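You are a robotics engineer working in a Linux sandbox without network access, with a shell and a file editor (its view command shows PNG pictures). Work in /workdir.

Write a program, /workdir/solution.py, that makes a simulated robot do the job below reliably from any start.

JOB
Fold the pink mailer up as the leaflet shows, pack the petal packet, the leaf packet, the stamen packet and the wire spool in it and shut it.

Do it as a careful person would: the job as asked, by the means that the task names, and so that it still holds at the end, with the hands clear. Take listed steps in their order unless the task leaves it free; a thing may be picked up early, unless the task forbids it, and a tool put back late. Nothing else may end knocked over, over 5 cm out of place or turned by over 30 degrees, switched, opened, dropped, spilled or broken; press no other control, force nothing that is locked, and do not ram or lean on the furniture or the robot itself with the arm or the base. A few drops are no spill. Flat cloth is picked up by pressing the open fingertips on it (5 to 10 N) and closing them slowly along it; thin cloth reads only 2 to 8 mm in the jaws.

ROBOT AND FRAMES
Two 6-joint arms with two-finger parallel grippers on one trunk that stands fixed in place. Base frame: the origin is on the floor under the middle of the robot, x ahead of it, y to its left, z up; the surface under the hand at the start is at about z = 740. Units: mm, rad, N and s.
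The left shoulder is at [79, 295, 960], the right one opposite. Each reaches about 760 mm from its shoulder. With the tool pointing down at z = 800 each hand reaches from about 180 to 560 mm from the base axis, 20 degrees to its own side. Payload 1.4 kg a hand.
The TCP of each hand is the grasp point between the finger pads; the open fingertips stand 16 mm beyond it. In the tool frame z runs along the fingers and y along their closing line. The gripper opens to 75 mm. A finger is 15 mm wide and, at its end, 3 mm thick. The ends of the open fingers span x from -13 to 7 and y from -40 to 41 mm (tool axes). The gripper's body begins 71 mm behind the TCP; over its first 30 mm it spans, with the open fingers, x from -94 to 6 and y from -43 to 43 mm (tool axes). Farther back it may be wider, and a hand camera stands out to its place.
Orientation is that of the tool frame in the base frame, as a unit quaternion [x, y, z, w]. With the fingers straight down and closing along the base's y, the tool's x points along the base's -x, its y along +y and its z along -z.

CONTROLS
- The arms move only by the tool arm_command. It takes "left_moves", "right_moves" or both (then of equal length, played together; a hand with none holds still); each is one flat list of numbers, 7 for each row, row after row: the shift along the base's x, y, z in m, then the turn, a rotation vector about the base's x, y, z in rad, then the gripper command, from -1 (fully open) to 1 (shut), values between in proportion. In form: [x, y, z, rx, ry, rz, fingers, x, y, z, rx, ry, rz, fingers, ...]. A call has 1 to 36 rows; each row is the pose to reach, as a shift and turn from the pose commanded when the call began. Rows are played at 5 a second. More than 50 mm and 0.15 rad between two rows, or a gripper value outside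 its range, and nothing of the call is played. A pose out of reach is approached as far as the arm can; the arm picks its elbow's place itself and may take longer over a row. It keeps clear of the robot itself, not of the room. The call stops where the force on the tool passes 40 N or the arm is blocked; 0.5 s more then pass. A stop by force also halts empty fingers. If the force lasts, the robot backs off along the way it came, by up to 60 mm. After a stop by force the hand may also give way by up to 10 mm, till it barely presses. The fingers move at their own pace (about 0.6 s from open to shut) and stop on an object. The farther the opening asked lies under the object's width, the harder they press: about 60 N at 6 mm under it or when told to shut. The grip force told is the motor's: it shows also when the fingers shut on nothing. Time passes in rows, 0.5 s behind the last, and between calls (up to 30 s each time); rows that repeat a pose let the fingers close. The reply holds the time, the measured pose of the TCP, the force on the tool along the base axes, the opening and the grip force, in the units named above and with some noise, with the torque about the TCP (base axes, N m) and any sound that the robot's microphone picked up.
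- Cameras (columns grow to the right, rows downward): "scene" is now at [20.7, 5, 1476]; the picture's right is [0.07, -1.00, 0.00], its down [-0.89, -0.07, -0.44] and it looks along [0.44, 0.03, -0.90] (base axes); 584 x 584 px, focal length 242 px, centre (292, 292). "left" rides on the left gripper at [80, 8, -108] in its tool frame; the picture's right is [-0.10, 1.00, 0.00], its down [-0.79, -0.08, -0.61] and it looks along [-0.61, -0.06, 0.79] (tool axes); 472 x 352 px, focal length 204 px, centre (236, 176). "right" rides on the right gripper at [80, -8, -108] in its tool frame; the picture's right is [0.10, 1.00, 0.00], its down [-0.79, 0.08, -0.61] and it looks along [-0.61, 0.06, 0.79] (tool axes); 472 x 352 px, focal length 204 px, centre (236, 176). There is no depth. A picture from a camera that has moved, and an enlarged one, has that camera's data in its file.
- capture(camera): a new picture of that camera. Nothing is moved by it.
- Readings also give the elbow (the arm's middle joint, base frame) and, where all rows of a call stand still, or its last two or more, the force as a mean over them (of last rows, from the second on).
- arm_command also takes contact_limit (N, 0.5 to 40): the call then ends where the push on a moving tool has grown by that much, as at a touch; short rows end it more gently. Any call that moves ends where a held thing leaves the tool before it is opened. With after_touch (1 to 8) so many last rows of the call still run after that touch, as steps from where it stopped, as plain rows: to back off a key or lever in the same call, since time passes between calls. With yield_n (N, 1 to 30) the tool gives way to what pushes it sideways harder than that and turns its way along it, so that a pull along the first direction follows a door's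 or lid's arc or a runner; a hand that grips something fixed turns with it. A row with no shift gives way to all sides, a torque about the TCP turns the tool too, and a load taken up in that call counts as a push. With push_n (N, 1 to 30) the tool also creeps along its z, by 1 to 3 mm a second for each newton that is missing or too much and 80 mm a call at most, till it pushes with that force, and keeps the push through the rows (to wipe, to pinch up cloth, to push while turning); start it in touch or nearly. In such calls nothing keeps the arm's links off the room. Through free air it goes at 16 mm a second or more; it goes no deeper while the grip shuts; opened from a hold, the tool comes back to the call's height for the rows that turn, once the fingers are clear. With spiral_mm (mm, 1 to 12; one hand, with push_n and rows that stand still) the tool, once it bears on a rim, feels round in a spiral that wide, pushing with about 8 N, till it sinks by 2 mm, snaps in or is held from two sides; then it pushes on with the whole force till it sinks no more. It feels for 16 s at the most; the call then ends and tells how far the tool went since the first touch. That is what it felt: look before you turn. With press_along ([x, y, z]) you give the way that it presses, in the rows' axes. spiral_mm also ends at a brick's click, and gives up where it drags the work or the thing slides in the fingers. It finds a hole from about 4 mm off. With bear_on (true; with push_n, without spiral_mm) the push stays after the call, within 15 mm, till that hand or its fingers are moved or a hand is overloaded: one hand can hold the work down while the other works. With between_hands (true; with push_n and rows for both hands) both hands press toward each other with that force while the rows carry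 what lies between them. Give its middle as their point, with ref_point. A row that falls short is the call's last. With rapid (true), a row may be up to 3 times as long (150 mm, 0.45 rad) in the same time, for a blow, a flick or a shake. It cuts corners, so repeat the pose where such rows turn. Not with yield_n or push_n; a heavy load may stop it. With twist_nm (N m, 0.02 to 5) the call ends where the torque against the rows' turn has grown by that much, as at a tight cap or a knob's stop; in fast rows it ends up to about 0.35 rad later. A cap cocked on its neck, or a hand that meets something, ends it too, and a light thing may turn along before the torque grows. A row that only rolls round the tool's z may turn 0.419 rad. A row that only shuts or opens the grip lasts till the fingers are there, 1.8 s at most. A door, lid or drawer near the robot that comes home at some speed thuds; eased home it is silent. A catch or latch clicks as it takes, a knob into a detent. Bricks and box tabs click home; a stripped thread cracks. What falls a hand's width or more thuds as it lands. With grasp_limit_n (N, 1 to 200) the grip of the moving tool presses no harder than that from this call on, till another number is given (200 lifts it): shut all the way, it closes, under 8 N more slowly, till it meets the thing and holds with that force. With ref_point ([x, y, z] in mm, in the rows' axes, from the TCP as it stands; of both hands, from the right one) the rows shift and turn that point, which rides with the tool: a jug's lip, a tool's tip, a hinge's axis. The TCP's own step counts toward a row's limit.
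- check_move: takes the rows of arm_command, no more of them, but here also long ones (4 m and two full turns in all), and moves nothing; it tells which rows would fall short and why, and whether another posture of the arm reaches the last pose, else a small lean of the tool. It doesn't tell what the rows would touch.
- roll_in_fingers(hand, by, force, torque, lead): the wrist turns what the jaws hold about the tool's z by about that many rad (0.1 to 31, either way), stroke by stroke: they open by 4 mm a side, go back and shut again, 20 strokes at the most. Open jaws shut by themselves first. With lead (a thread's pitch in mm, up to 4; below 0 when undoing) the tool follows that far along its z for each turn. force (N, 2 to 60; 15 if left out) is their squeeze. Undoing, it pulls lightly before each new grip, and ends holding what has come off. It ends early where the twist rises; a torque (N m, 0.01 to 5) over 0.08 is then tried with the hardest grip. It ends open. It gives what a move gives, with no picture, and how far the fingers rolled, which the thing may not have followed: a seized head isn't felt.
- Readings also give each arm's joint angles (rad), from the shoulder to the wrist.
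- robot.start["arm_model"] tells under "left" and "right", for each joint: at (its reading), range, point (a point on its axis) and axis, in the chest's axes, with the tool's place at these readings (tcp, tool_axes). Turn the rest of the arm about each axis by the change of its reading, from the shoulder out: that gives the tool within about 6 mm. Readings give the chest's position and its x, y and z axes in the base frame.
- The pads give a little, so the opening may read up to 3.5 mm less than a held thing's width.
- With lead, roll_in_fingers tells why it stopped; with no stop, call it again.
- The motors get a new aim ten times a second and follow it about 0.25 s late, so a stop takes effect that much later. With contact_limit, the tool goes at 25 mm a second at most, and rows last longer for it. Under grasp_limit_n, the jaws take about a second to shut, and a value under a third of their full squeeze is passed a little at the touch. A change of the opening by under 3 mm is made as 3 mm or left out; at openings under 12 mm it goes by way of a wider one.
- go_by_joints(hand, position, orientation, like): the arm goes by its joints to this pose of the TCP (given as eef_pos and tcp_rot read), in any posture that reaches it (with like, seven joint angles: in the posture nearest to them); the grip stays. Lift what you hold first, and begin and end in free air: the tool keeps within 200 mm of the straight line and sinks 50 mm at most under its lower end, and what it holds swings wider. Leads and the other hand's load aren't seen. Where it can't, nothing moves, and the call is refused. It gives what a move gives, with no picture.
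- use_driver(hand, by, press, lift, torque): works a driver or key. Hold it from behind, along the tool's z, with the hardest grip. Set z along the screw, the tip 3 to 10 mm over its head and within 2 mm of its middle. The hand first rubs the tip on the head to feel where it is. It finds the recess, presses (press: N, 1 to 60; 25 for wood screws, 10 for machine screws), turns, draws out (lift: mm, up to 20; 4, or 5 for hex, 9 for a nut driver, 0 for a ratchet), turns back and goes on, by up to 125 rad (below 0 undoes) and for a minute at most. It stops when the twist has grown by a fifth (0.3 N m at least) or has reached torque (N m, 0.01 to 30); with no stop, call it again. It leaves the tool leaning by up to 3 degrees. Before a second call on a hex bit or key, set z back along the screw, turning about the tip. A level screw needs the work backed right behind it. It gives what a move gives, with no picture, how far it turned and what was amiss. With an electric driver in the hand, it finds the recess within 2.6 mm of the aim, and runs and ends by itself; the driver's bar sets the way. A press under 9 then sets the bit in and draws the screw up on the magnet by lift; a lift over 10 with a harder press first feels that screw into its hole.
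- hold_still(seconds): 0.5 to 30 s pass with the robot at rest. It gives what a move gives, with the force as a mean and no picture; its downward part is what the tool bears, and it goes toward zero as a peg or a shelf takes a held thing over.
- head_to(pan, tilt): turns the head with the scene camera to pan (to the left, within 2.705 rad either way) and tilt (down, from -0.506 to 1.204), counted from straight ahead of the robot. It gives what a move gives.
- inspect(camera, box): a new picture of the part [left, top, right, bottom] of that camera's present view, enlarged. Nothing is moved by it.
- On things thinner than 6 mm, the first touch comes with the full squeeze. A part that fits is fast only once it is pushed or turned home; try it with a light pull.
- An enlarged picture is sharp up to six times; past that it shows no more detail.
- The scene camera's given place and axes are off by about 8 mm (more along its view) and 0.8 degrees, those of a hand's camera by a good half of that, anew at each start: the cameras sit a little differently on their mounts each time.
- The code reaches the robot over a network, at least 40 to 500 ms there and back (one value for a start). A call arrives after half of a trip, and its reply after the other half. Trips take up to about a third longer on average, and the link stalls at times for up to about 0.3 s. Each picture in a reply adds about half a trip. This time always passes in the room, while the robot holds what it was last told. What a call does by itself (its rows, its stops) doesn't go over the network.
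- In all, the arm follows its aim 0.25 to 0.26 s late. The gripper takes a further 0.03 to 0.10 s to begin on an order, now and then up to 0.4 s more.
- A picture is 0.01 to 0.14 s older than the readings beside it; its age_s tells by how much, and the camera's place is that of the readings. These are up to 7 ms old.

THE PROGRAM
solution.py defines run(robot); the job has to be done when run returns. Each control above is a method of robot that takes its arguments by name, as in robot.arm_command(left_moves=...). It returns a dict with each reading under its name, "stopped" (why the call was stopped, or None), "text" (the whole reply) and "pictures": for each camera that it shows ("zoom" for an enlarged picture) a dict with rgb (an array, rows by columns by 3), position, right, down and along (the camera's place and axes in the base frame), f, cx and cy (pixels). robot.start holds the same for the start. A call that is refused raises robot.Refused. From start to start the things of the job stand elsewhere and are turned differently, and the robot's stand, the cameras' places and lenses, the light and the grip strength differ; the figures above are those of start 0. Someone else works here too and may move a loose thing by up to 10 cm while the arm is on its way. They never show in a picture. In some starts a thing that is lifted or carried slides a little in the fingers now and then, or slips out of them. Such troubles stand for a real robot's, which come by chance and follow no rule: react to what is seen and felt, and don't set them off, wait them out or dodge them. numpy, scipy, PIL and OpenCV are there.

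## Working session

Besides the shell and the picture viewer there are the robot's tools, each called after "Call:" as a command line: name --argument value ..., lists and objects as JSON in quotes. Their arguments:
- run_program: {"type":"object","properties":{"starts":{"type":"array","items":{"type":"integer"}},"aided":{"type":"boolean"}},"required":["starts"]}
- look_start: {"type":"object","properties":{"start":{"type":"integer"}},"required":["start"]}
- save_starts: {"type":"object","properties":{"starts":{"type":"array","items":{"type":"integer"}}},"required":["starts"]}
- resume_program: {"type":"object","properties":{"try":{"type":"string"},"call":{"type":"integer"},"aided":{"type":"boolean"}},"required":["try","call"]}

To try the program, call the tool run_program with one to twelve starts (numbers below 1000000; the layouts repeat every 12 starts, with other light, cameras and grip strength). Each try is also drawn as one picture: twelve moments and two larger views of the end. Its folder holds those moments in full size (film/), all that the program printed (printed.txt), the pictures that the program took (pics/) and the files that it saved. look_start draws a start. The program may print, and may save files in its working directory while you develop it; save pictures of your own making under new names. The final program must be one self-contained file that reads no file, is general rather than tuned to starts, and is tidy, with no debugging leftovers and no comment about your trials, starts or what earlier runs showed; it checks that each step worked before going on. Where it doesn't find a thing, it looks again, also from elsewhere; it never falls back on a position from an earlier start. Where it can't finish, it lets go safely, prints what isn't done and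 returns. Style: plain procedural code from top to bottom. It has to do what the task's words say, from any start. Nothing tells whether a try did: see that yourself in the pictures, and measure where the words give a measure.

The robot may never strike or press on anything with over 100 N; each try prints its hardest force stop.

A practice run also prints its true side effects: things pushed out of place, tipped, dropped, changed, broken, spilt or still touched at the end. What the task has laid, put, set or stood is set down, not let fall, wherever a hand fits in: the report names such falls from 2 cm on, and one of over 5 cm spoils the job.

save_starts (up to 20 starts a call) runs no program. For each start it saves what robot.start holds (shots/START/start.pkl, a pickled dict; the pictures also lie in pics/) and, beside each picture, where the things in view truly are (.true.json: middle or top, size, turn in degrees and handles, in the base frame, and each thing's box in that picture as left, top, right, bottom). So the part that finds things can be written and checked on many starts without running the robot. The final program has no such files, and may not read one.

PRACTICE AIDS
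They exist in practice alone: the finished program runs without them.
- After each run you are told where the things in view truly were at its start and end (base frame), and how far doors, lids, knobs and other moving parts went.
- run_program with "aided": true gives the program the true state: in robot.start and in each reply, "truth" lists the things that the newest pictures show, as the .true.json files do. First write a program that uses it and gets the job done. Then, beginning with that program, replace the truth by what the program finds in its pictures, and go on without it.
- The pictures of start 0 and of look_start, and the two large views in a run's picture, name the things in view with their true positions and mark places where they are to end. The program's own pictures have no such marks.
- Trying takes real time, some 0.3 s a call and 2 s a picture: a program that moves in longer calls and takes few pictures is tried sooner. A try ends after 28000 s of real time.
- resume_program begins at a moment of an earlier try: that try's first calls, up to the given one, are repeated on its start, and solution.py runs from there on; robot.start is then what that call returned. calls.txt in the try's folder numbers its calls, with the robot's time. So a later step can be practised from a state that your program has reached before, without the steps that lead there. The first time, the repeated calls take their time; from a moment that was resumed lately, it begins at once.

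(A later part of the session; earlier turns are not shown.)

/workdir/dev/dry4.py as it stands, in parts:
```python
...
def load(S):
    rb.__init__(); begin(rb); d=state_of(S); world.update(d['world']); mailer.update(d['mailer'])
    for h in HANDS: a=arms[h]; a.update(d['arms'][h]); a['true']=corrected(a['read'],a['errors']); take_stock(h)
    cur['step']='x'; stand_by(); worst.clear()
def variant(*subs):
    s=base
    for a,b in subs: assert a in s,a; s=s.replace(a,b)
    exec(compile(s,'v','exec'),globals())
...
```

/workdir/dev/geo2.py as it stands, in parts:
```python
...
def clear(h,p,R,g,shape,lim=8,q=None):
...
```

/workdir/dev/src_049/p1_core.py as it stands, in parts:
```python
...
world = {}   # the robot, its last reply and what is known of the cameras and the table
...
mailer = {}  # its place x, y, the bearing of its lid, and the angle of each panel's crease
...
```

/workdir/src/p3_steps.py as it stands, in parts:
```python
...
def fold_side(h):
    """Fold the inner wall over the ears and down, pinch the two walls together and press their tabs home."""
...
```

```bash
cd /workdir; cat src/p4_things.py src/p5_main.py src/harness.py; cat dev/w.py; cat dev/dry4.py
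```

```text
# ---------------------------------------------------------------- the things to pack

# For each thing, in the order of packing: where the fingertips come down in the box, how far they then slide, the
# hand's lean, and how far in front of the thing's middle they grip it.
SLOTS = {'petal packet': ((-41, 0), (0, 0), 30, 5), 'leaf packet': ((14, 0), (-19, 0), 30, 4),
         'stamen packet': ((43, 6), (0, 5), 30, 13), 'wire spool': ((45, -27), (0, 4), 18, 0)}
GRIP_HEIGHT = 6


def nearer_hand(place):
    return LEFT if place[1] > 0 else RIGHT


def find_things():
    """Note the place of each thing that lies in view outside the box."""
    clear_view()
    overview = table_view()
    places = {name: locate(name, overview) for name in SIZES if name not in world['packed']}
    world['things'] = {name: place for name, place in places.items() if place is not None}
    stand_by()


def free_of_others(name, points, margin):
    return all(norm(np.array(points)[:, :2] - place[:2]).min() > np.hypot(*SIZES[other][:2]) / 2 + margin
               for other, place in world['things'].items() if other != name)


def round_thing(place, twist, span, lean, ahead):
    """The way point of the open hand round a thing, rolled by `twist` against it."""
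    roll = place[2] + twist
    return dict(p=vec(*place[:2], TABLE + GRIP_HEIGHT) - ahead * level(roll), R=tool(roll, roll + 180, lean),
                g=min(span + 28, 75), at=NONE)


def choose_grip(h, name, place, leans, exact, ahead=0):
    """The last arguments of round_thing() for a grip that the hand can take, or None.
    If exact, the jaws close squarely on the long sides."""
    length, width, _ = SIZES[name]
    if length == width:
        twists = [(wrap(roll - place[2]), width) for roll in (0, -30, 30, -60, 60, -90, 90, -120, 120)]
    else:
        twists = [(0, width)] + [(12, width), (-12, width), (90, length)] * (not exact)
        twists = [(twist + flip, span) for twist, span in twists for flip in (0, 180)]
    for grip in ((*twist, lean, ahead) for twist in twists for lean in leans):
        p, R, g, _ = round_thing(place, *grip).values()
        if (free_of_others(name, [p + R[:, 1] * g / 2, p - R[:, 1] * g / 2], 10)
                and within_reach(h, p, R) and within_reach(h, p + 40 * UP, R)):
            return grip
    return None


def take_thing(h, name, *manner):
    """Hover over a thing till the hand's camera shows it at rest, grip it and lift it a little."""
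    place = world['things'][name]
    for _ in range(4):
        grip = choose_grip(h, name, place, *manner)
        if grip is None:
            break
        move({h: [dict(round_thing(place, *grip), by=40 * UP, swing=True), dict(n=1)]}, speed=40)
        before = place
        place = find_thing(placed(hand_view(h), arms[h]['true'], arms[h]['errors']), name, arms[h]['colours'])
        if place is None:
            break
        place[2] = before[2] + wrap(place[2] - before[2], 180) * (name != 'wire spool')
        if norm(place - before) < 16:
            point = round_thing(place, *grip)
            move({h: [dict(point, by=28 * UP, n=2), dict(point, v=12)]})
            move({h: dict(g=0, n=7)}, grasp_limit_n=12)
            if not -7 < opening(h) - grip[1] < 6:
                break
            move({h: dict(by=28 * UP, v=14)})
            return grip
    raise Setback(f'the {name} could not be gripped')


def set_down(h, name, way, clearance):
    """Carry what the hand holds along way points, set it down and let go."""
    move({h: way}, speed=25)
    if opening(h) < SIZES[name][1] - 8:
        raise Setback(f'the {name} has slipped out')
    move({h: [dict(F=-1.0 * UP, n=2), dict(g=opening(h) + clearance, n=4), dict(F=NONE, n=1), dict(by=90 * UP, v=18)]})


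def park(name):
    """Put a thing aside, out of the way of the folding and ready to be packed."""
    h = nearer_hand(world['things'][name])
    spots = [vec(400 + x, y * SIDE[h], TABLE + GRIP_HEIGHT) for y in (440, 480) for x in (0, 105, 50, 150)]
    spots = [spot for spot in spots if free_of_others(name, [spot], 55)
             and on_table([spot[:2] + 35 * level(bearing)[:2] for bearing in (0, 90, 180, 270)]).all()]
    if not spots:
        raise Setback(f'there is no room for the {name}')
    twist, _, lean, _ = take_thing(h, name, (15, 0, 30, -24, 40), False)
    rolls = (-30 * SIDE[h], 0) if name == 'wire spool' else sorted((wrap(twist), wrap(twist + 180)), key=abs)
    poses = [(spot, tool(roll + off, roll + off + 180, lean)) for off in (0, 25, -25, 50, -50, 90)
             for spot in spots for roll in rolls]
    p, R = next((pose for pose in poses if within_reach(h, *pose)), (arms[h]['p'] - 28 * UP, arms[h]['R']))
    set_down(h, name, [dict(p=p + 28 * UP, R=R, swing=True), dict(p=p, v=10)], 20)


def packing_grip(name):
    """choose_grip()'s last arguments for a grip that fits into the box."""
    return SLOTS[name][2:3], True, SLOTS[name][3]


def pack(name):
    """Take a thing, lift it over the side wall and set it down in its slot."""
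    h, ((X, Y), slide, lean, _) = nearer_hand(world['things'][name]), SLOTS[name]
    take_thing(h, name, *packing_grip(name))
    set_down(h, name, [dict(p=beside(h, 190, Y - 15, 34), R=aim(0, 180, lean), swing=True),
                       dict(p=beside(h, 170, Y - 15, 88)), dict(p=at(X, Y - 15, 88)), dict(p=at(X, Y, 84), v=8),
                       dict(p=at(X, Y, 30), v=12), dict(by=-UP * (25 - GRIP_HEIGHT), v=7),
                       dict(by=along(*slide), n=5), dict(by=-2 * UP, n=2)], 9)


def in_box(view, name):
    for hull in coloured_patches(view, name, world['colours']):
        X, Y, _ = local(cast(view, hull[:, 0], TABLE + 20).mean(0))
        if abs(X) < 80 and abs(Y) < 50:
            return True
    return False


# ---------------------------------------------------------------- the job

def begin(robot):
    world.update({'robot': robot, 'reply': robot.start, 'scene': as_view(robot.start['pictures']['scene']),
                  'scene errors': np.zeros(6), 'creased': set(), 'clicks': Counter(), 'listening': None,
                  'tries': Counter(), 'things': {}, 'packed': [], 'calibrated': False, 'task': None})
    for h in HANDS:
        model = arm_model(robot.start['arm_model'][h])
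        arms[h] = dict(read=model, true=model, errors=np.zeros(18), F=NONE, at=NONE, way=np.zeros(6))
        take_stock(h)


def calibrate():
    """Bring the cameras and the arms into one frame, with the flat blank as their gauge."""
    clear_view()
    survey()
    calibrate_scene_camera()
    before = dict(mailer)
    for h in HANDS:
        calibrate_arm(h)
    look()
    if np.hypot(mailer['x'] - before['x'], mailer['y'] - before['y']) > 6:
        raise Setback('the blank was moved meanwhile')
    world['calibrated'] = True


def look():
    """See where the mailer is, how its creases stand and what lies in it."""
    stand_by()
    fixed = {name for h in filter(locked, HANDS)
             for name in ('front', 'back', h + ' front ear', h + ' back ear', *side_angles(h, 0, 0, 0))}
    for name in fixed:
        mailer[name] = 81 if 'top' in name else 99 if 'inner' in name else 90
    creases, expected = [name for name in PANELS if name in world['creased'] - fixed], dict(mailer)
    view = find_mailer(creases)
    if 'tuck' in creases:
        shape = {**mailer, **{name: expected[name] for name in creases}}
        mailer.update(fit_shape([view, side_view()], shape, creases))
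        stand_by(LEFT)
        if mailer['lid'] > 30 and min(mailer[h + ' wing'] for h in HANDS) > 78:
            world['creased'] -= {h + ' wing' for h in HANDS}
    elif all(map(locked, HANDS)):
        world['packed'] = [name for name in SIZES if in_box(view, name)]


def open_ears(h):
    """The ears of a side that are still to be pushed in; they have to stand nearly square for the side wall to rise.
    The push on the back ear may bend the front ear out again."""
    tries, names = world['tries'], [h + ' back ear', h + ' front ear']
    while names:
        fussy = mailer[h + ' outer'] < 30 and tries[names[0]] < 3 + tries['raise_side', h]
        if mailer[names[0]] < (77 if fussy else 60):
            break
        names.pop(0)
    return names


def side_step(h):
    """What is to be done next for a side wall that is not locked."""
    tries, outer = world['tries'], mailer[h + ' outer']
    if outer > 78 and world['task'] == ('fold_side', h):
        return press_side
    if min(local(on_panel(h + ' wing', -X * SIDE[h], 178)[0])[1] for X in (87, 140)) < 54:
        return right_lid
    if outer < 30:
        return raise_side
    return fold_side if locked(OTHER[h]) or tries['right_lid', h] > tries['fold_side', h] else right_lid


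def next_step():
    """The first step of the job that is still to do, and its arguments; None when all is done."""
    if not world['calibrated']:
        return calibrate,
    unlocked = [h for h in (RIGHT, LEFT) if not locked(h)]
    if not world['tries']['fold_ears', RIGHT]:
        if not world['tries']['raise_front',]:
            find_things()
            for name, (x, y, _) in sorted(world['things'].items(), key=lambda thing: -abs(thing[1][1])):
                if abs(y) < 410:
                    return park, name
        if mailer['front'] < 28:
            return (raise_front,) if lies_at(*work_place('front')) else (slide_blank, *work_place('front'))
        if mailer['front'] < (70 if 'back' not in world['creased'] else 50):
            return fold_front,
        if mailer['back'] < 30:
            return raise_back,
        if mailer['back'] < 76:
            return (fold_back,) if lies_at(*work_place('back')) else (bring, 'back')
    for h in unlocked:
        if open_ears(h):
            return fold_ears, h, open_ears(h)
    if unlocked:
        return side_step(unlocked[0]), unlocked[0]
    for name in SLOTS:
        if name not in world['packed']:
            find_things()
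            if name not in world['things']:
                raise Setback(f'the {name} is not in view')
            place = world['things'][name]
            return pack if choose_grip(nearer_hand(place), name, place, *packing_grip(name)) else park, name
    if mailer['lid'] < 20 or min(mailer[h + ' wing'] for h in HANDS) < 70:
        return fold_tuck if mailer['tuck'] < 45 and mailer['lid'] < 20 else fold_wings,
    if mailer['lid'] + mailer['tuck'] < 160:
        if not lies_at(*work_place('lid')):
            return draw_box,
        return tuck_in if mailer['lid'] < 58 else lift_lid,
    return (press_lid,) if mailer['lid'] < 87 else None


def let_go():
    """After a setback: take the load off both arms, open the jaws a little and draw the hands back from the work."""
    for stage in range(4):
        for h in HANDS:
            low = arms[h]['p'][2] < TABLE + 170
            try:
                if stage in (0, 2):
                    aim_anew(h)
                elif stage == 1 and low:
                    move({h: dict(g=min(opening(h) + 25, 75), n=4)})
                    move({h: dict(by=-70 * arms[h]['R'][:, 2] + 15 * UP, v=15)})
                elif stage == 3:
                    move({h: dict(by=50 * low * UP)})
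                    stand_by(h)
            except (Setback, world['robot'].Refused) as setback:
                print(f'While the {h} hand drew back:', setback)


def run(robot):
    begin(robot)
    setbacks = 0
    while setbacks < 12:
        try:
            if world['calibrated']:
                look()
            step = next_step()
            if step is None:
                print('The mailer is folded, packed and shut.')
                return
            task = world['task'] = step[0].__name__, *step[1:2]
            world['tries'][task] += 1
            if world['tries'][task] > (10 if step[0] is slide_blank else 7):
                break
            world['listening'] = None
            perform(step)
        except (Setback, robot.Refused) as setback:
            print('Setback:', setback)
            setbacks += 1
            let_go()
    print('Not done')


def perform(step):
    step[0](*step[1:])
# ======== dev harness
import pickle,sys,time,base64,zlib,traceback
np.set_printoptions(precision=1,suppress=True,linewidth=220)
LOG=open('log.txt','w'); DEV=dict(truth={},shown={},rec=[],calls=0,states={},stop=None,zoom=(),resume=None,hook=None)
def log(*a): print(*a,file=LOG,flush=True)
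SHORT={'front wall':'front','back wall':'back','lid':'lid','tuck flap':'tuck'}
for _s in HANDS: SHORT.update({_s+' outer wall':_s+' outer',_s+' wall top':_s+' top',_s+' inner wall':_s+' inner',_s+' front ear':_s+' front ear',_s+' back ear':_s+' back ear',_s+' lid wing':_s+' wing'})
def ab(k): return k.replace('left ','L').replace('right ','R').replace('front ear','fe').replace('back ear','be').replace('outer','O').replace('inner','I').replace('top','S').replace('wing','W').replace('front','F').replace('back','K').replace('bearing','b')
def short(s): return ' '.join('%s=%.0f'%(ab(k),v) for k,v in s.items() if abs(v)>.6)
def iv(v): return '(%s)'%','.join('%.0f'%x for x in v)
def true_shape():
    d={SHORT[n[12:]]:t['now'] for n,t in DEV['truth'].items() if 'now' in t}; t=DEV['truth'].get('pink mailer')
    if t:
        d.update(x=t['centre'][0],y=t['centre'][1],bearing=wrap(t['yaw']+90),tilt=t['tilt'])
        if 'gauge' in DEV: d['x'],d['y'],_=mine(vec(d['x'],d['y'],0)); d['bearing']=wrap(d['bearing']+DEV['gauge'][0])
    return d
def mine(p): a,t,m=DEV['gauge']; return turn(UP,a)@(np.array(p,float)-t)+m
def true_things():
    s=true_shape(); out=[]
    for n in SIZES:
        t=DEV['truth'].get(n)
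        if t and 'gauge' in DEV:
            p=mine(t['centre']); l=(p-vec(s['x'],s['y'],TABLE))@turn(UP,s['bearing']-90)
            out.append('%s%s%s'%(n[:2],'in'+iv([*l,wrap(t['yaw']-s['bearing'],180)]) if norm(l[:2])<110 else iv([*p[:2],p[2]-TABLE,wrap(t['yaw'],180)]),' tilt%d'%t['tilt'] if t['tilt']>3 else ''))
    return out
def news():
    s=true_shape(); ch={k:v for k,v in s.items() if abs(v-DEV['shown'].get(k,0))>1.6}; DEV['shown'].update(ch)
    return ' '.join('%s=%.0f'%(ab(k),v) for k,v in ch.items())
class Spy:
    def __init__(s,r): s.r=r; s.start=r.start; s.Refused=r.Refused; s.note(r.start)
    def note(s,r):
        for t in r.get('truth',[]): DEV['truth'][t['name']]=t
    def __getattr__(s,n):
        def f(**k):
            r=getattr(s.r,n)(**k); s.note(r); DEV['calls']+=1
            if n in('inspect','capture'):
                p=list(r['pictures'].values())[0]; DEV['rec'].append(dict(call=DEV['calls'],by=sys._getframe(2).f_code.co_name,kind=k['camera'],pic={a:b for a,b in p.items() if a!='rgb'},truth=true_shape(),mailer=dict(mailer)))
            else:
                extra=[l for l in r['text'].splitlines() if l.startswith(('heard','stopped')) or 'reach' in l or 'leant' in l or 'short' in l]
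                if extra: log('  NOTE',DEV['calls'],extra)
            return r
        return f
def who():
    f=sys._getframe(2); names=[]
    while f and f.f_code.co_name not in('perform','run'):
        if f.f_code.co_name not in('move','play','<module>','_play','wait'): names.append('%s:%d'%(f.f_code.co_name,f.f_lineno-f.f_code.co_firstlineno))
        f=f.f_back
    return names
_play=play
def play(steps,options):
    names=who(); want={h:steps[-1][h]['p'] for h in steps[0]}; j3={h:min(s[h]['q'][2] for s in steps) for h in want}
    try: _play(steps,options)
    finally:
        if names and not any(n.startswith(('stand_by','calibrate','clear_view')) for n in names):
            log('  #%d %s'%(DEV['calls'],names[0]),*['%s%s e%s g%.1f f%.0f'%(h[0],iv(local(where(h)[0])),iv((where(h)[0]-want[h])@turn(UP,mailer['bearing']-90)),opening(h),norm(world['reply'][h+'_wrist_force']))+(' ff%.0f'%world['reply'][h+'_finger_force'] if 'pinch' in names[0] else '')+(' STRETCH%.1f'%j3[h] if j3[h]<.75 else '') for h in want],'|',news())
    if any(n.split(':')[0] in DEV['zoom'] or n in DEV['zoom'] for n in names[:1]): scene_view([at(0,0,50)+190*level(b) for b in(0,90,180,270)])
_wait=wait
def wait(seconds): _wait(seconds); log('  #%d wait |'%DEV['calls'],news())
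def state():
    w={k:v for k,v in world.items() if k not in('robot','reply','scene','first view')}; f=world['first view']
    w['first view']={k:(np.uint8(v) if k in('pink','pale','table') else v) for k,v in f.items() if k not in('red','blue','bright')}
    return base64.b85encode(zlib.compress(pickle.dumps(dict(world=w,mailer=dict(mailer),gauge=DEV.get('gauge'),arms={h:{k:arms[h].get(k) for k in('read','errors','colours')} for h in HANDS})))).decode()
_look=look
def look():
    _look(); t=true_shape()
    if 'gauge' not in DEV and 'x' in t:
        m=DEV['cal']; DEV['gauge']=(wrap(m['bearing']-t['bearing']),vec(t['x'],t['y'],0),vec(m['x'],m['y'],0)); t=true_shape()
    DEV['shown']=dict(t); DEV['states'][DEV['calls']]=state(); dump()
    log('LOOK #%d t=%.0f'%(DEV['calls'],world['reply']['time_s']),short(mailer),'u%.3f'%DEV.get('un',0),'| ERR',' '.join('%s%+.0f'%(ab(k),wrap(mailer[k]-v)) for k,v in t.items() if k in mailer and abs(wrap(mailer[k]-v))>(2 if k in('x','y','bearing') else 4)),*([x for x in true_things() if 'in(' in x or 'tilt' in x]),world['packed'] or '')
_un=unexplained
def unexplained(view,shape): DEV['un']=_un(view,shape); return DEV['un']
_csc=calibrate_scene_camera
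def calibrate_scene_camera(): _csc(); DEV['cal']=dict(mailer)
_ft=find_things
def find_things(): _ft(); log('  things',*['%s%s'%(n[:2],iv(p)) for n,p in world['things'].items()],'| true',*true_things())
_f1=find_thing
def find_thing(view,name,colours):
    p=_f1(view,name,colours)
    if 'q' in view: log('  hand sees',name[:2],p if p is None else iv(p),'| true',*[x for x in true_things() if x[:2]==name[:2]])
    return p
_perform=perform
class Quit(BaseException): pass
def perform(step):
    if DEV['stop'] and DEV['stop'](step): raise Quit
    log('STEP',step[0].__name__,*[a if isinstance(a,str) else ','.join(map(ab,a)) if isinstance(a,list) else '%.0f'%a for a in step[1:]])
    try: _perform(step)
    except Setback as e: log('SETBACK',e); raise
def dump(): pickle.dump(dict(rec=DEV['rec'],states=DEV['states']),open('rec.pkl','wb'))
_begin=begin
def begin(robot):
    if DEV['resume']:
        robot.start=dict(robot.start,pictures=robot.r.capture(camera='scene')['pictures']); DEV['calls']+=1; log(sorted(robot.start))
    _begin(robot)
    if DEV['resume']:
        key=min(DEV['resume'],key=lambda t:abs(t-robot.start['time_s'])); log('resume',key,robot.start['time_s']); d=pickle.loads(zlib.decompress(base64.b85decode(DEV['resume'][key]))); world.update(d['world']); mailer.update(d['mailer']); DEV['gauge']=d['gauge']; world['calibrated']=True
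        for k in('pink','pale','table'): world['first view'][k]=np.float32(world['first view'][k])
        for h in HANDS:
            a=arms[h]; a.update(d['arms'][h]); a['true']=corrected(a['read'],a['errors']); take_stock(h); aim_anew(h)
        if DEV['hook']: DEV['hook']()
_run=run
def run(robot):
    try: _run(Spy(robot))
    except Quit: log('QUIT')
    except Exception: log('CRASH',traceback.format_exc()); raise
    finally: dump(); log('END t=%.0f'%world['reply']['time_s'],short(true_shape()),*true_things())
import re,sys,glob
# w.py RUN: one line per fold_side / press_side
for f in sorted(glob.glob('/workdir/runs/%s_start*/log.txt'%sys.argv[1])):
    st={}; cur=None; out=[]
    for l in open(f):
        if l.startswith('STEP'):
            if cur: print(cur+' => O%d S%d I%d'%tuple(st.get(s+k,0) for k in 'OSI'))
            w=l.split(); cur=None
            if w[1] in('fold_side','press_side'):
                s=w[2][0].upper(); cur='%s %s%s'%(f.split('start')[1][:-8],w[1][0],s)
                if w[1][0]=='f': cur+=' K%d F%d e%d/%d'%tuple(st.get(k,0) for k in('K','F',s+'fe',s+'be'))
        elif l.startswith('  #'):
            for k,v in re.findall(r'(\w+)=(-?\d+)',l.split('|')[1]): st[k]=int(v)
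            m=re.search(r'(fold_side|press_side):(\d+) [lr]\((\S+)\) e\((\S+)\) g(\d+) f(\d+)',l)
            if cur and m and (m[1][0]=='f' and m[2] in sys.argv[2].split(',') or m[1][0]=='p' and m[2]=='5'):
                p=[abs(int(x)) for x in m[3].split(',')]
                cur+=' |%d,%d g%s f%s S%d I%d'%(p[0],p[2],m[5],m[6],st.get(s+'S',0),st.get(s+'I',0))
        elif 'click' in l and cur: cur+=' C'*l.count('click')
    if cur: print(cur)
import re,sys
exec(open('/workdir/dev/dry3.py').read().split("for S in STARTS:")[0])
base=open('/workdir/src/p3_steps.py').read()
def load(S):
    rb.__init__(); begin(rb); d=state_of(S); world.update(d['world']); mailer.update(d['mailer'])
    for h in HANDS: a=arms[h]; a.update(d['arms'][h]); a['true']=corrected(a['read'],a['errors']); take_stock(h)
    cur['step']='x'; stand_by(); worst.clear()
def variant(*subs):
    s=base
    for a,b in subs: assert a in s,a; s=s.replace(a,b)
    exec(compile(s,'v','exec'),globals())
exec(code)
```

```bash
cd /workdir; cat dev/dry3.py; cat dev/dry2.py | head -80
```

```text
# dry3.py 'code' [starts]: dry run of code with the calibrations of run 049
import sys,base64,zlib
code=sys.argv[1]; STARTS=[int(a) for a in sys.argv[2:]] or range(12,24); sys.argv=['x','0','all']
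src=open('/workdir/dev/dry2.py').read().replace("if __name__=='__main__': run(rb)","")
exec(src)
def state_of(s,i=-1,run='049'):
    d=pickle.load(open('/workdir/runs/%s_start%d/rec.pkl'%(run,s),'rb'))['states']; return pickle.loads(zlib.decompress(base64.b85decode(d[sorted(d)[i]])))
_p2=play
def play(steps,options):
    for st in steps:
        for h,r in st.items():
            if r['q'][2]<.8: k='%s:%d %s j3'%(*names()[0],h[0]); worst[k]=min(worst.get(k,9),round(r['q'][2],2))
    _p2(steps,options)
def report(*a): print(*a,worst); worst.clear()
BOX=dict(front=90,back=90,lid=42,tuck=63,x=535,y=0,bearing=0)
for h in HANDS: BOX.update({h+' outer':90,h+' top':81,h+' inner':99,h+' front ear':90,h+' back ear':90,h+' wing':88})
for S in STARTS:
    rb.__init__(); begin(rb); d=state_of(S); world.update(d['world']); mailer.update(d['mailer'])
    for h in HANDS: a=arms[h]; a.update(d['arms'][h]); a['true']=corrected(a['read'],a['errors']); take_stock(h)
    cur['step']='x'; stand_by(); worst.clear()
    try: exec(code)
    except Setback as e: report(S,'SETBACK',e)
# dry2.py START [steps to check...]: dry run without pictures; reports clearances of free-air rows
import sys,pickle,json
import numpy as np
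for f in('p1_core','p2_vision','p3_steps','p4_things','p5_main'): exec(compile(open('/workdir/src/%s.py'%f).read(),f,'exec'))
exec(open('/workdir/dev/geo2.py').read())
S0=int(sys.argv[1]); CHECK=sys.argv[2:]; EDGE=[210,210,210,215,260,220,310,295,195,200,210,210][S0]
t=json.load(open('/workdir/shots/%d/pics/000_scene.true.json'%S0)); TR={x['name']:x for x in (t if isinstance(t,list) else t.get('things',t))}
TH={n:vec(*TR[n]['centre'][:2],TR[n]['yaw']) for n in SIZES}
class Fake:
    Refused=KeyboardInterrupt
    def __init__(s): s.start=pickle.load(open('/workdir/shots/0/start.pkl','rb')); s.r={k:v for k,v in s.start.items() if k!='pictures'}; s.r['text']=''; s.t=0; s.n=0
    def arm_command(s,**kw): s.n+=1; return s.r
    def hold_still(s,seconds): s.t+=seconds; return s.r
    def go_by_joints(s,**k): return s.r
rb=Fake(); worst={}; cur={}
def names():
    f=sys._getframe(2); out=[]
    while f: out.append((f.f_code.co_name,f.f_lineno-f.f_code.co_firstlineno)); f=f.f_back
    return [n for n in out if n[0] not in('move','play')]
_lay=lay_rows
def lay_rows(h,pts,speed):
    keep=dict(arms[h]); out=[]
    for w in pts:
        rs=_lay(h,[w,dict(n=1)] if w is not pts[-1] else [w],speed); rs=rs if w is pts[-1] else rs[:-1]
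        for r in rs:
            r['free']=bool(w.get('swing')); p,R=pose(arms[h]['true'],r['q']); e=norm(p-r['p']),np.degrees(norm(to_rotvec(R@r['R'].T)))
            if e[0]>2 or e[1]>4 and not(r['free'] and r is not rs[-1]): k=h[0]+' UNREACH %s:%d'%names()[0]; worst[k]=max(worst.get(k,(0,)),(round(sum(e)),round(e[0]),pts.index(w) if 0 else [x is w for x in pts].index(True)))
        arms[h].update(rs[-1]); out+=rs
    arms[h].update(keep); return out
_play=play
def play(steps,options):
    nm=names()[0]; tag='%s:%d'%nm; rb.t+=len(steps)*.2+.8
    if cur.get('step') in CHECK or 'all' in CHECK:
      for i,st in enumerate(steps):
        cl={}
        for h in HANDS:
            r=st.get(h,arms[h]); p,R=pose(arms[h]['true'],r['q']); P=hand_cloud(h,*r['told'],r['g'])[1][::3]; cl[h]=np.vstack([P,arm_cloud(arms[h]['read'],r['motors'],16)])
            if h not in st: continue
            d=norm(np.maximum(abs(P)-(160,450,850),0)).min(); note={'plate':d} if d<25 else {}
            if r.get('free') or nm[0] in('set_down','take_thing',*CHECK[1:]) or nm==('take_panel',2) : note.update(clear(h,p,R,r['g'],mailer,lim=12 if r.get('free') else 3,q=r['q']))
            for k,v in note.items(): k='%s %s %s'%(tag,h[0],k); worst[k]=min(worst.get(k,99),round(v))
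        d=cKDTree(cl[LEFT]).query(cl[RIGHT],distance_upper_bound=60)[0].min()
        if d<35:
            j=cKDTree(cl[LEFT]).query(cl[RIGHT])[0].argmin(); worst[tag+' hands']=min(worst.get(tag+' hands',(99,)),(round(d),*[int(x) for x in local(cl[RIGHT][j])]))
    world['clicks'][world['listening']]+=2*(nm[0]=='press_side'); rb.r['right_finger_force']=9
    for h,r in steps[-1].items():
        a=arms[h]; pu,w=torques(a['read'],r['q'],r['F'],r['at']); q=r['q']-FLEX*(w-pu)+BACKLASH*r['way']; p,R=pose(a['read'],q); g=r['g']
        if g==0: g={'get_under_front':66,'take_thing':cur.get('w',0),'set_down':cur.get('w',0)}.get(nm[0],2)
        rb.r.update({h+'_joint angles':list(np.insert(q,2,0)),h+'_eef_pos':p-R@TIP,h+'_tcp_rot':Rotation.from_matrix(R).as_quat(),h+'_opening':g})
    _play(steps,options)
def calibrate():
    m=TR['pink mailer']; mailer.update({n:0 for n in PANELS if n!='floor'},x=m['centre'][0],y=m['centre'][1],bearing=wrap(m['yaw']+90)); world.update(calibrated=True,edge=EDGE,packed=[]); stand_by()
    for h in HANDS: arms[h]['colours']=0
def find_mailer(c): pass
def in_box(v,n): return n not in TH
def find_things(): world['things']=dict(TH)
def on_table(p): return np.array([EDGE<x and -650<y<520 for x,y in p])
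hand_view=lambda h:0; placed=lambda *a:0
def find_thing(v,n,c): return TH[n].copy()
_cg=choose_grip
def choose_grip(*a):
    r=_cg(*a)
    if r: cur.update(w=r[1],grip=(r[1],r[0],r[2]))
    return r
def perform(step):
    n=cur['step']=step[0].__name__; t0=time.time(); step[0](*step[1:]); note=''
    if n=='fold_ears': mailer['back']=86
    if n=='fold_side': mailer[step[1]+' outer']=90
    if n=='pack': del TH[step[1]]
    if n=='park':
        a=arms[nearer_hand(TH[step[1]])]; TH[step[1]]=vec(*a['p'][:2],np.degrees(np.arctan2(-a['R'][0,1],a['R'][1,1]))-cur['grip'][1]); note=(np.round(cur['grip']),TH[step[1]].round())
    stand_by(); print(n,*[a for a in step[1:] if isinstance(a,str)],'t=%.0f n=%d'%(rb.t,rb.n),*note,worst or ''); worst.clear()
import time
if __name__=='__main__': run(rb)
```

```bash
cd /workdir; cat src/p2_vision.py
```

```text
# ---------------------------------------------------------------- pictures

def as_view(picture):
    """A picture as its camera's data, its brightness, and how red and how blue it is against green."""
    rgb = np.log(cv2.GaussianBlur(picture['rgb'].astype(np.float32), (0, 0), 0.7) + 8)
    return dict(position=np.array(picture['position'], float), f=picture['f'], centre=vec(picture['cx'], picture['cy']),
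                axes=np.column_stack([picture['right'], picture['down'], picture['along']]),
                bright=np.exp(rgb.max(2)), red=rgb[..., 0] - rgb[..., 1], blue=rgb[..., 2] - rgb[..., 1])


def project(view, points):
    """Column and row of points of the base frame, counted from the middle of the first pixel."""
    seen = (points - view['position']) @ view['axes']
    return view['centre'] - 0.5 + view['f'] * seen[..., :2] / np.maximum(seen[..., 2:], 1)


def cast(view, pixels, z=TABLE):
    """The points at height z that these pixels show."""
    rays = np.insert((pixels + 0.5 - view['centre']) / view['f'], 2, 1, axis=-1) @ view['axes'].T
    return view['position'] + rays * (z - view['position'][2]) / rays[..., 2:]


def sample(image, pixels, outside=0.0):
    return map_coordinates(image, [pixels[..., 1], pixels[..., 0]], order=1, cval=outside)


def shifted(view, errors):
    return dict(view, position=view['position'] + errors[:3], axes=from_rotvec(errors[3:6]) @ view['axes'])


def scene_view(points):
    """A picture of the scene camera, enlarged to these points."""
    pixels = project(world['scene'], np.array(points))
    box = np.clip(np.r_[pixels.min(0), pixels.max(0) + 1], 0, np.tile(2 * world['scene']['centre'], 2))
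    reply = world['robot'].inspect(camera='scene', box=[int(edge) for edge in box])
    return shifted(as_view(reply['pictures']['zoom']), world['scene errors'])


def hand_view(h):
    """A picture of a hand's camera, with the camera's place in the tool frame and the links' angles."""
    view, (p, R) = as_view(world['robot'].capture(camera=h)['pictures'][h]), pose(arms[h]['read'], motor_angles(h))
    return dict(view, position=(view['position'] - p) @ R, axes=R.T @ view['axes'], q=link_angles(h))


def placed(view, model, errors):
    """A hand_view() with the camera's place in the base frame."""
    p, R = pose(model, view['q'])
    return dict(view, position=p + R @ (view['position'] + errors[6:9]),
                axes=R @ from_rotvec(errors[9:12]) @ view['axes'])


def over_table(view, far):
    """The mask of a picture's part that shows the room in front of the robot, up to x = far."""
    x, y, _ = cast(view, np.indices(view['red'].shape)[::-1].T).T
    return (x > 150) & (x < far) & (abs(y) < 500)


def learn_colours(views):
    """Redness and blueness of the card and of the table's wood, as this camera has them."""
    red, blue, bright = np.hstack([np.array([view['red'], view['blue'], view['bright']])[:, over_table(view, 640)]
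                                   for view in views])
    warm = (red > 0.14) & (red < 0.6) & (blue > -1) & (blue < 0.3) & (bright > 90)
    split = -0.2
    for _ in range(8):
        card, wood = (vec(np.median(red[warm & part]), np.median(blue[warm & part]))
                      for part in (blue > split, blue < split))
        split = (card[1] + wood[1]) / 2
    return card, wood


def card_and_wood(view, colours):
    """Masks of what has the card's colour, also where it is overexposed, and of what has the wood's."""
    card, wood = colours
    red, blue, bright = view['red'], view['blue'], view['bright']
    bluer = blue > (card[1] + wood[1]) / 2
    pink = (red > card[0] * 0.55) & (red < card[0] + 0.45) | (bright > 252) & (red + blue > card.sum() * 0.3)
    return pink & bluer & (bright > 22), ~bluer & (red > wood[0] * 0.4) & (bright > 50)


def largest(mask):
    _, labels, stats, _ = cv2.connectedComponentsWithStats(np.uint8(mask))
    return labels == 1 + np.argmax(np.r_[stats[1:, cv2.CC_STAT_AREA], 0])


def square(size):
    return np.ones((int(size) | 1,) * 2, np.uint8)


# ---------------------------------------------------------------- the mailer in a picture

def number_blank():
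    """A map of the flat blank, a pixel a mm, that holds each panel's number; its origin is at (300, 300)."""
    numbers = np.full((600, 600), -1, np.int16)
    for number, (*_, outline) in enumerate(PANELS.values()):
        cv2.fillPoly(numbers, [np.int32(np.round(np.array(outline) + 300))], number)
    return numbers


def trace_cut_edges():
    """Points 4 mm apart on the blank's cut edges: their panels' numbers, places, outward normals, and whether
    they lie on the outline rather than in a slit."""
    found = []
    for number, (*_, outline) in enumerate(PANELS.values()):
        for a, b in zip(np.array(outline), np.roll(outline, -1, axis=0)):
            length = norm(b - a)
            for t in np.arange(2, length - 1.9, 4) / length:
                point, out = a + (b - a) * t, vec(b[1] - a[1], a[0] - b[0]) / length
                free = [BLANK[tuple(np.int32(np.round(point + out * gap + 300))[::-1])] < 0 for gap in (1.6, 6)]
                if free[0]:
                    found.append((number, (*point, 0), (*out, 0), free[1]))
    return [np.array(column) for column in zip(*found)]


BLANK = number_blank()
EDGE_PANELS, EDGE_POINTS, EDGE_NORMALS, ON_OUTLINE = trace_cut_edges()
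OUTLINES = [np.insert(np.array(outline, float), 2, 0, axis=1) for *_, outline in PANELS.values()]


def mark_card(view, colours=None):
    """Add maps of the card's faces (1, else -1, and 0 where the background may look the same), of contours, and of
    cut edges, which show as thin pale lines. Colours are given for the picture of a hand's camera."""
    mm = view['f'] / norm(vec(420, 0, TABLE + 60) - view['position'])
    was_pink, was_pale = 0, 1
    if colours is None:
        colours, first = world['colours'], world['first view']
        scale = view['f'] / first['f']
        enlarge = np.c_[scale * np.eye(2), view['centre'] - 0.5 - scale * (first['centre'] - 0.5)]
        was_pink, was_pale = (cv2.warpAffine(first[key], enlarge, view['red'].shape[::-1]) for key in ('pink', 'pale'))
    pink, wood = card_and_wood(view, colours)
    faces = np.select([pink, ~wood & (view['bright'] > 245)], [1 - was_pink, 1 - was_pale], -1).astype(np.float32)
    pale = np.clip(1 - view['red'] / colours[0][0], 0, 0.7) / 0.7
    lines = cv2.morphologyEx(pale, cv2.MORPH_TOPHAT, square(7 * mm))
    slope = np.hypot(*np.gradient(np.log(view['bright']))) + np.hypot(*np.gradient(view['blue']))
    return dict(view, mm=mm, faces=faces, lines=cv2.GaussianBlur(lines, (0, 0), mm),
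                contours=cv2.GaussianBlur(np.minimum(slope * 8, 1), (0, 0), mm))


def silhouette(view, poses):
    mask = np.zeros(view['faces'].shape, np.uint8)
    for outline, (R, t) in zip(OUTLINES, poses.values()):
        face = 1.5 * np.sign((view['position'] - t) @ R[:, 2]) * UP
        cv2.fillPoly(mask, [np.int32(8 * project(view, (outline + face) @ R.T + t))], 1, shift=3)
    return mask


def likeness(view, shape):
    """How well a mailer of this shape explains a picture: about the mm² of card that it accounts for."""
    poses = panel_poses(shape)
    mask = silhouette(view, poses)
    faces = cv2.mean(view['faces'], mask)[0] * cv2.countNonZero(mask) / view['mm'] ** 2

    R, t = (np.array(part) for part in zip(*poses.values()))
    eyes = np.einsum('pi,pij->pj', view['position'] - t, R)
    near = 1.5 * np.sign(eyes) * UP
    rays = eyes[EDGE_PANELS] - EDGE_POINTS
    rays /= norm(rays)[:, None]
    facing, length = (rays * EDGE_NORMALS).sum(1), np.hypot((rays * EDGE_NORMALS).sum(1), rays[:, 2])
    points = EDGE_POINTS + near[EDGE_PANELS] * (facing < 0.2)[:, None]
    points = np.einsum('nij,nj->ni', R[EDGE_PANELS], points) + t[EDGE_PANELS]
    flat = (points[None] - t[:, None]) @ R
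    part = flat[..., 2:] / (flat[..., 2:] - eyes[:, None, 2:] + 1e-9)
    through = np.clip(flat + (eyes[:, None] - flat) * part + 300.5, 0, 599).astype(int)
    hidden = ((BLANK[through[..., 1], through[..., 0]] == np.arange(len(R))[:, None]) & (part[..., 0] > 0.003)).any(0)
    pixels = project(view, points)
    return faces + ~hidden @ (40 * facing * (facing > 0.2) * (sample(view['lines'], pixels) - 0.15)
                              + 12 * length * (sample(view['contours'], pixels) - 0.3))


def fit_shape(views, shape, creases):
    """Change a shape's place and the angles of these creases till it explains the pictures best.
    Where they tell little, a crease keeps its angle."""
    expected = {name: shape[name] for name in creases}
    most = {name: 115 if 'inner' in name else 93 if name == 'lid' else 102 for name in creases}
    slides = [{'x': 1}, {'y': 1}, {'bearing': 0.5}]
    folds = [{name: 1} for name in creases]
    pairs = [{'back': 1, 'lid': -1.3}, {'lid': 1, 'tuck': -2}]
    pairs += [{h + ' outer': 1, h + other: -2} for h in HANDS for other in (' top', ' inner')]
    folds += [pair for pair in pairs if set(pair) <= set(creases)]

    def best_of(way, sizes):
        trials = [{**shape, **{key: shape[key] + size * part for key, part in way.items()}} for size in sizes]
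        return max((trial for trial in trials if all(-45 < trial[name] < most[name] for name in creases)),
                   default=shape, key=lambda trial: sum(likeness(view, trial) for view in views) - sum(
                       5 * min(abs(trial[name] - angle), 30) for name, angle in expected.items()))

    for reach, ways in ((16, slides), (6, slides), (2, slides), (None, folds), (2, slides + folds), (None, folds),
                        (1, slides + folds), (0.5, slides + folds)):
        for _ in range(8 if reach else 1):
            before = shape
            for way in ways:
                shape = best_of(way, (0, -reach, reach) if reach else np.arange(-120, 121, 3))
            if shape == before:
                break
    return shape


def unexplained(view, shape):
    """The share of the card in a picture that lies outside a shape."""
    card = largest(cv2.morphologyEx(np.uint8(view['faces'] > 0), cv2.MORPH_OPEN, square(5)))
    return 1 - cv2.dilate(silhouette(view, panel_poses(shape)), square(4 * view['mm']))[card].mean() if card.any() else 1


def search(view, shapes):
    """The place, anywhere in a picture, at which one of these shapes fits best."""
    def middle(mask):
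        return cast(view, np.argwhere(mask)[:, ::-1].mean(0), TABLE + 20)

    card = largest(cv2.morphologyEx(np.uint8((view['faces'] > 0) & over_table(view, 800)), cv2.MORPH_OPEN, square(3)))
    if not card.any():
        raise Setback('the mailer is not in view')
    guesses = [dict(shape, x=420, y=0, bearing=bearing) for shape in shapes for bearing in range(-180, 180, 6)]
    for guess in guesses:
        guess['x'], guess['y'], _ = (420, 0, 0) + middle(card) - middle(silhouette(view, panel_poses(guess)))
    return fit_shape([view], max(guesses, key=lambda guess: likeness(view, guess)), [])


def mark_outside(view, colours):
    """Add a map of how many pixels each one lies outside the card (inside: below 0), and of where that is sure."""
    card, wood = card_and_wood(view, colours)
    card = largest(cv2.morphologyEx(np.uint8(card), cv2.MORPH_OPEN, square(3)))
    wood = cv2.morphologyEx(np.uint8(wood), cv2.MORPH_OPEN, square(5)) > 0
    to_card, to_wood = (cv2.distanceTransform(np.uint8(~mask), cv2.DIST_L2, cv2.DIST_MASK_PRECISE)
                        for mask in (card, wood))
    hidden = cv2.morphologyEx(np.uint8(~card & ~wood), cv2.MORPH_OPEN, square(5))
    hidden[[0, -1]] = hidden[:, [0, -1]] = 1
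    return dict(view, outside=cv2.GaussianBlur(to_card - to_wood, (0, 0), 1), sure=1.0 - cv2.dilate(hidden, square(9)))


def outline_pixels(view, shape):
    """Where the flat blank's outline lies in a picture; of an edge that faces the camera its foot shows."""
    R, t = panel_poses(shape)['floor']
    points, normals = EDGE_POINTS[ON_OUTLINE] @ R.T + t, EDGE_NORMALS[ON_OUTLINE] @ R.T
    points[:, 2] += np.where(((view['position'] - points) * normals).sum(1) > 0, -0.8, 1.5)
    return project(view, points)


def fit_outline(views, pixels_of, spreads):
    """The errors, of about these spreads, with which pixels_of(errors) lie on the blank's outline in all views,
    and the share of the outline that then does."""
    errors = np.zeros(len(spreads))
    for tolerance in (20, 10, 5, 2.5, 1.5, 1.2):
        seen = [sample(view['sure'], pixels) > 0.5 for view, pixels in zip(views, pixels_of(errors))]

        def misfit(scaled):
            found = np.concatenate([sample(view['outside'], np.clip(pixels[use], 0, vec(*view['sure'].shape[::-1]) - 1))
                                    for view, pixels, use in zip(views, pixels_of(scaled * spreads), seen)])
            return np.r_[found / np.hypot(1, found / tolerance) / 4, scaled]

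        fit = least_squares(misfit, errors / spreads + 1e-3, diff_step=1e-2, max_nfev=8)
        errors = fit.x * spreads
    return errors, np.mean(abs(fit.fun[:-len(spreads)]) < 0.25)


# ---------------------------------------------------------------- the things to pack in a picture

SIZES = {'petal packet': (64, 46, 18), 'leaf packet': (60, 36, 17), 'stamen packet': (50, 30, 17),
         'wire spool': (40, 40, 17)}


def coloured_patches(view, name, colours):
    """The hulls of the patches in a thing's colour that lie over the table, the largest first."""
    red, blue = view['red'] - colours[1][0], view['blue'] - colours[1][1]
    mask = {'petal packet': (red > 0.55) & (blue > 0.15), 'leaf packet': (red < -0.35) & (blue < 0.05),
            'stamen packet': (red > -0.25) & (blue < -0.5), 'wire spool': (red < -0.38) & (blue > 0.55)}[name]
    mask = cv2.morphologyEx(np.uint8(mask & (view['bright'] > 35)), cv2.MORPH_CLOSE, square(5))
    patches = []
    for blob in cv2.findContours(mask, cv2.RETR_EXTERNAL, cv2.CHAIN_APPROX_NONE)[0]:
        hull = np.float32(cv2.convexHull(blob))
        outline = cast(view, hull[:, 0], TABLE + 10)
        area, (x, y, _) = cv2.contourArea(np.float32(outline[:, :2])), outline.mean(0)
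        if 60 < area < 7000 and world['edge'] - 30 < x < world['edge'] + 520 and abs(y) < 660:
            patches.append((area, hull))
    return [hull for _, hull in sorted(patches, key=lambda patch: -patch[0])[:3]]


def coloured_corners(name, place):
    """Corners of a thing's coloured part: the whole of a packet, the round label of the spool."""
    length, width, height = SIZES[name]
    if length == width:
        corners = [16.5 * level(angle) + height * UP for angle in range(0, 360, 30)]
    else:
        corners = [(X * length / 2, Y * width / 2, Z * height) for X in (-1, 1) for Y in (-1, 1) for Z in (0, 1)]
    return np.array(corners) @ turn(UP, place[2]).T + (*place[:2], TABLE)


def find_thing(view, name, colours):
    """A thing's x, y and the bearing of its long side, or None if the picture does not show it whole."""
    for hull in coloured_patches(view, name, colours):
        def overlap(place):
            outline = cv2.convexHull(np.float32(project(view, coloured_corners(name, place))))
            common = cv2.intersectConvexConvex(hull, outline)[0]
            return common / (cv2.contourArea(hull) + cv2.contourArea(outline) - common)

        x, y, _ = cast(view, hull[:, 0], TABLE + 10).mean(0)
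        place = max((vec(x, y, bearing) for bearing in range(0, 180, 15)), key=overlap)
        for step in (6, 6, 3, 3, 1.5, 1.5, 0.7, 0.4):
            for way in np.diag([1, 1, 2]):
                place = max((place + way * step * k for k in (0, -1, 1)), key=overlap)
        if overlap(place) > 0.6:
            return place
    return None


# ---------------------------------------------------------------- looking round

def table_view():
    return scene_view([(x, y, TABLE) for x in (140, 900) for y in (-640, 640)])


def mailer_view():
    """A picture of the mailer as it is expected to be, with a margin."""
    corners = np.vstack([outline @ R.T + t for outline, (R, t) in zip(OUTLINES, panel_poses(mailer).values())])
    return scene_view(np.vstack([corners + 50 * level(bearing) for bearing in (0, 90, 180, 270)]))


def locate(name, overview):
    """find_thing() in pictures enlarged to the patches of the thing's colour in an overview."""
    for hull in coloured_patches(overview, name, world['colours']):
        spot = cast(overview, hull[:, 0], TABLE + 10).mean(0)
        place = find_thing(scene_view([spot + 110 * level(bearing) for bearing in (0, 90, 180, 270)]), name,
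                           world['colours'])
        if place is not None:
            return place
    return None


def survey():
    """Learn the colours, the table's extent and the background, and find the flat blank."""
    view = world['first view'] = table_view()
    world['colours'] = learn_colours([view])
    pink, wood = card_and_wood(view, world['colours'])
    blank = largest(cv2.morphologyEx(np.uint8(pink & over_table(view, 780)), cv2.MORPH_OPEN, square(5)))
    apart = cv2.dilate(np.uint8(blank), square(7)) == 0
    view['pink'], view['pale'] = (cv2.dilate(np.float32(mask & apart), square(3))
                                  for mask in (pink, ~wood & (view['bright'] > 150)))
    view['table'] = np.float32(blank | wood & (view['bright'] > 0.6 * np.median(view['bright'][wood])))
    rows = [x for x in range(150, 400, 5) if np.mean(on_table([(x, y) for y in range(-300, 301, 10)])) < 0.7]
    world['edge'] = max(rows, default=150)
    mailer.update(search(mark_card(view), [{name: 0 for name in PANELS if name != 'floor'}]))


def find_mailer(creases):
    """Fit the mailer's place and these creases to a new picture, which is returned. If the mailer is not as
    expected, it is searched for on the whole table, also in the shape that it was last seen in."""
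    for again in (False, True):
        if again:
            mailer.update(search(mark_card(table_view()), [mailer, world['last seen']]))
        view = mark_card(mailer_view())
        mailer.update(fit_shape([view], dict(mailer), creases))
        if unexplained(view, mailer) < 0.04:
            break
    world['last seen'] = dict(mailer)
    return view


def side_view():
    """A picture of the box from the left, where the angles of its lid and tuck flap show."""
    p = vec(min(mailer['x'] - 40, 480), mailer['y'] + 215, TABLE + 205)
    move({LEFT: [dict(p=p, R=tool(90, 90, 68), g=75, swing=True), dict(n=1)]}, speed=40)
    return mark_card(placed(hand_view(LEFT), arms[LEFT]['true'], arms[LEFT]['errors']), arms[LEFT]['colours'])


def on_table(places):
    view = world['first view']
    return sample(view['table'], project(view, np.insert(np.array(places, float), 2, TABLE, axis=1))) > 0.5


def calibrate_scene_camera():
    """Fit the scene camera's mount, and the flat blank's place, to the blank's outline."""
    view = mark_outside(mailer_view(), world['colours'])

    def blank(errors):
        return {**mailer, **{key: mailer[key] + error for key, error in zip(('x', 'y', 'bearing'), errors[6:])}}

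    errors, share = fit_outline([view], lambda errors: [outline_pixels(shifted(view, errors), blank(errors))],
                                vec(8, 8, 12, 0.014, 0.014, 0.014, 40, 40, 5))
    if share < 0.6:
        raise Setback('the flat mailer was not found')
    world['scene errors'] = errors[:6]
    world['first view'] = shifted(world['first view'], errors)
    mailer.update(blank(errors))
    world['last seen'] = dict(mailer)


def calibrate_arm(h):
    """Look at the flat blank from many poses, and fit the arm's errors to those pictures."""
    chance, poses = np.random.default_rng(len(h)), []
    while len(poses) < 12:
        roll = -30 * SIDE[h] + chance.uniform(-100, 100)
        p = vec(390, (at(0, 40)[1] + 80 * SIDE[h]) / 2, TABLE) + chance.uniform((-70, -100, 50), (90, 100, 100))
        R = from_rotvec(chance.uniform(-0.65, 0.65, 3) * (1, 1, 0)) @ tool(roll)
        if within_reach(h, p, R, floor=70) and (p + HULL @ R.T)[:, 0].max() < 580:
            poses.append((roll, p, R))
    views = []
    for _, p, R in sorted(poses, key=lambda entry: entry[0]):
        move({h: [dict(p=p + 15 * UP, R=R, g=0, swing=True), dict(p=p, n=2), dict(n=1)]}, speed=42)
        views.append(hand_view(h))
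    stand_by(h)
    colours = learn_colours([placed(view, arms[h]['read'], np.zeros(18)) for view in views])
    views = [mark_outside(view, colours) for view in views]

    def pixels_of(errors):
        model = corrected(arms[h]['read'], errors)
        return [outline_pixels(placed(view, model, errors), mailer) for view in views]

    errors, share = fit_outline(views, pixels_of, np.repeat([0.03, 0.07, 5, 0.008, 20, 0.03], 3))
    if share < 0.7:
        raise Setback(f'the {h} hand did not see the mailer where it was expected')
    arms[h].update(true=corrected(arms[h]['read'], errors), errors=errors, colours=colours)
    arms[h]['p'], arms[h]['R'] = pose(arms[h]['true'], arms[h]['q'])
```

```bash
cd /workdir; cat > /tmp/c.txt <<'EOF'
SIDEBOX=dict(front=88,back=88,lid=-3,tuck=0,x=410,y=0,bearing=0)
for h in HANDS: SIDEBOX.update({h+' outer':48,h+' top':0,h+' inner':0,h+' front ear':88,h+' back ear':88,h+' wing':-10})
for forces,X in (('(15, 20, 24)',410),('(15, 19)',410),('(15, 17)',410),('(15, 20, 24)',420),('(15, 20, 24)',425)):
  variant(('(15, 20, 24)',forces),("'sides': (410","'sides': (%d"%X))
  for S in (12,13,15,17,21):
    for h in HANDS:
      load(S); mailer.update(SIDEBOX); world['clicks'].clear(); fold_side(h)
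      print(forces,X,S,h,{k:v for k,v in worst.items() if 'plate' in k or 'j3' in k or 'UNR' in k})
EOF
time python3 dev/dry4.py "$(cat /tmp/c.txt)" 2>&1 | cut -c1-220
```

```text
(15, 20, 24) 410 12 left {'pinch_side:11 l plate': 9, 'pinch_side:12 l plate': 20}
(15, 20, 24) 410 12 right {'pinch_side:11 r plate': 7, 'pinch_side:12 r plate': 17}
(15, 20, 24) 410 13 left {'pinch_side:11 l plate': 11, 'pinch_side:12 l plate': 23}
(15, 20, 24) 410 13 right {}
(15, 20, 24) 410 15 left {'pinch_side:11 l plate': 11, 'pinch_side:12 l plate': 23}
(15, 20, 24) 410 15 right {'pinch_side:11 r plate': 14}
(15, 20, 24) 410 17 left {}
(15, 20, 24) 410 17 right {'pinch_side:11 r plate': 1, 'pinch_side:12 r plate': 13}
(15, 20, 24) 410 21 left {}
(15, 20, 24) 410 21 right {}
(15, 19) 410 12 left {'pinch_side:11 l plate': 22}
(15, 19) 410 12 right {'pinch_side:11 r plate': 20}
(15, 19) 410 13 left {}
(15, 19) 410 13 right {}
(15, 19) 410 15 left {}
(15, 19) 410 15 right {}
(15, 19) 410 17 left {}
(15, 19) 410 17 right {'pinch_side:11 r plate': 16}
(15, 19) 410 21 left {}
(15, 19) 410 21 right {}
(15, 17) 410 12 left {}
(15, 17) 410 12 right {}
(15, 17) 410 13 left {}
(15, 17) 410 13 right {}
(15, 17) 410 15 left {}
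(15, 17) 410 15 right {}
(15, 17) 410 17 left {}
(15, 17) 410 17 right {'pinch_side:11 r plate': 22}
(15, 17) 410 21 left {}
(15, 17) 410 21 right {}
(15, 20, 24) 420 12 left {'pinch_side:11 l plate': 17}
(15, 20, 24) 420 12 right {'pinch_side:11 r plate': 15}
(15, 20, 24) 420 13 left {'pinch_side:11 l plate': 20}
(15, 20, 24) 420 13 right {}
(15, 20, 24) 420 15 left {'pinch_side:11 l plate': 20}
(15, 20, 24) 420 15 right {'pinch_side:11 r plate': 22}
(15, 20, 24) 420 17 left {}
(15, 20, 24) 420 17 right {'pinch_side:11 r plate': 9, 'pinch_side:12 r plate': 22}
(15, 20, 24) 420 21 left {}
(15, 20, 24) 420 21 right {}
(15, 20, 24) 425 12 left {'pinch_side:11 l plate': 22}
(15, 20, 24) 425 12 right {'pinch_side:11 r plate': 20}
(15, 20, 24) 425 13 left {'pinch_side:11 l plate': 24}
(15, 20, 24) 425 13 right {}
(15, 20, 24) 425 15 left {'pinch_side:11 l plate': 24}
(15, 20, 24) 425 15 right {}
(15, 20, 24) 425 17 left {}
(15, 20, 24) 425 17 right {'pinch_side:11 r plate': 14}
(15, 20, 24) 425 21 left {}
(15, 20, 24) 425 21 right {}
real	0m56.256s
user	0m56.284s
sys	0m0.151s
```

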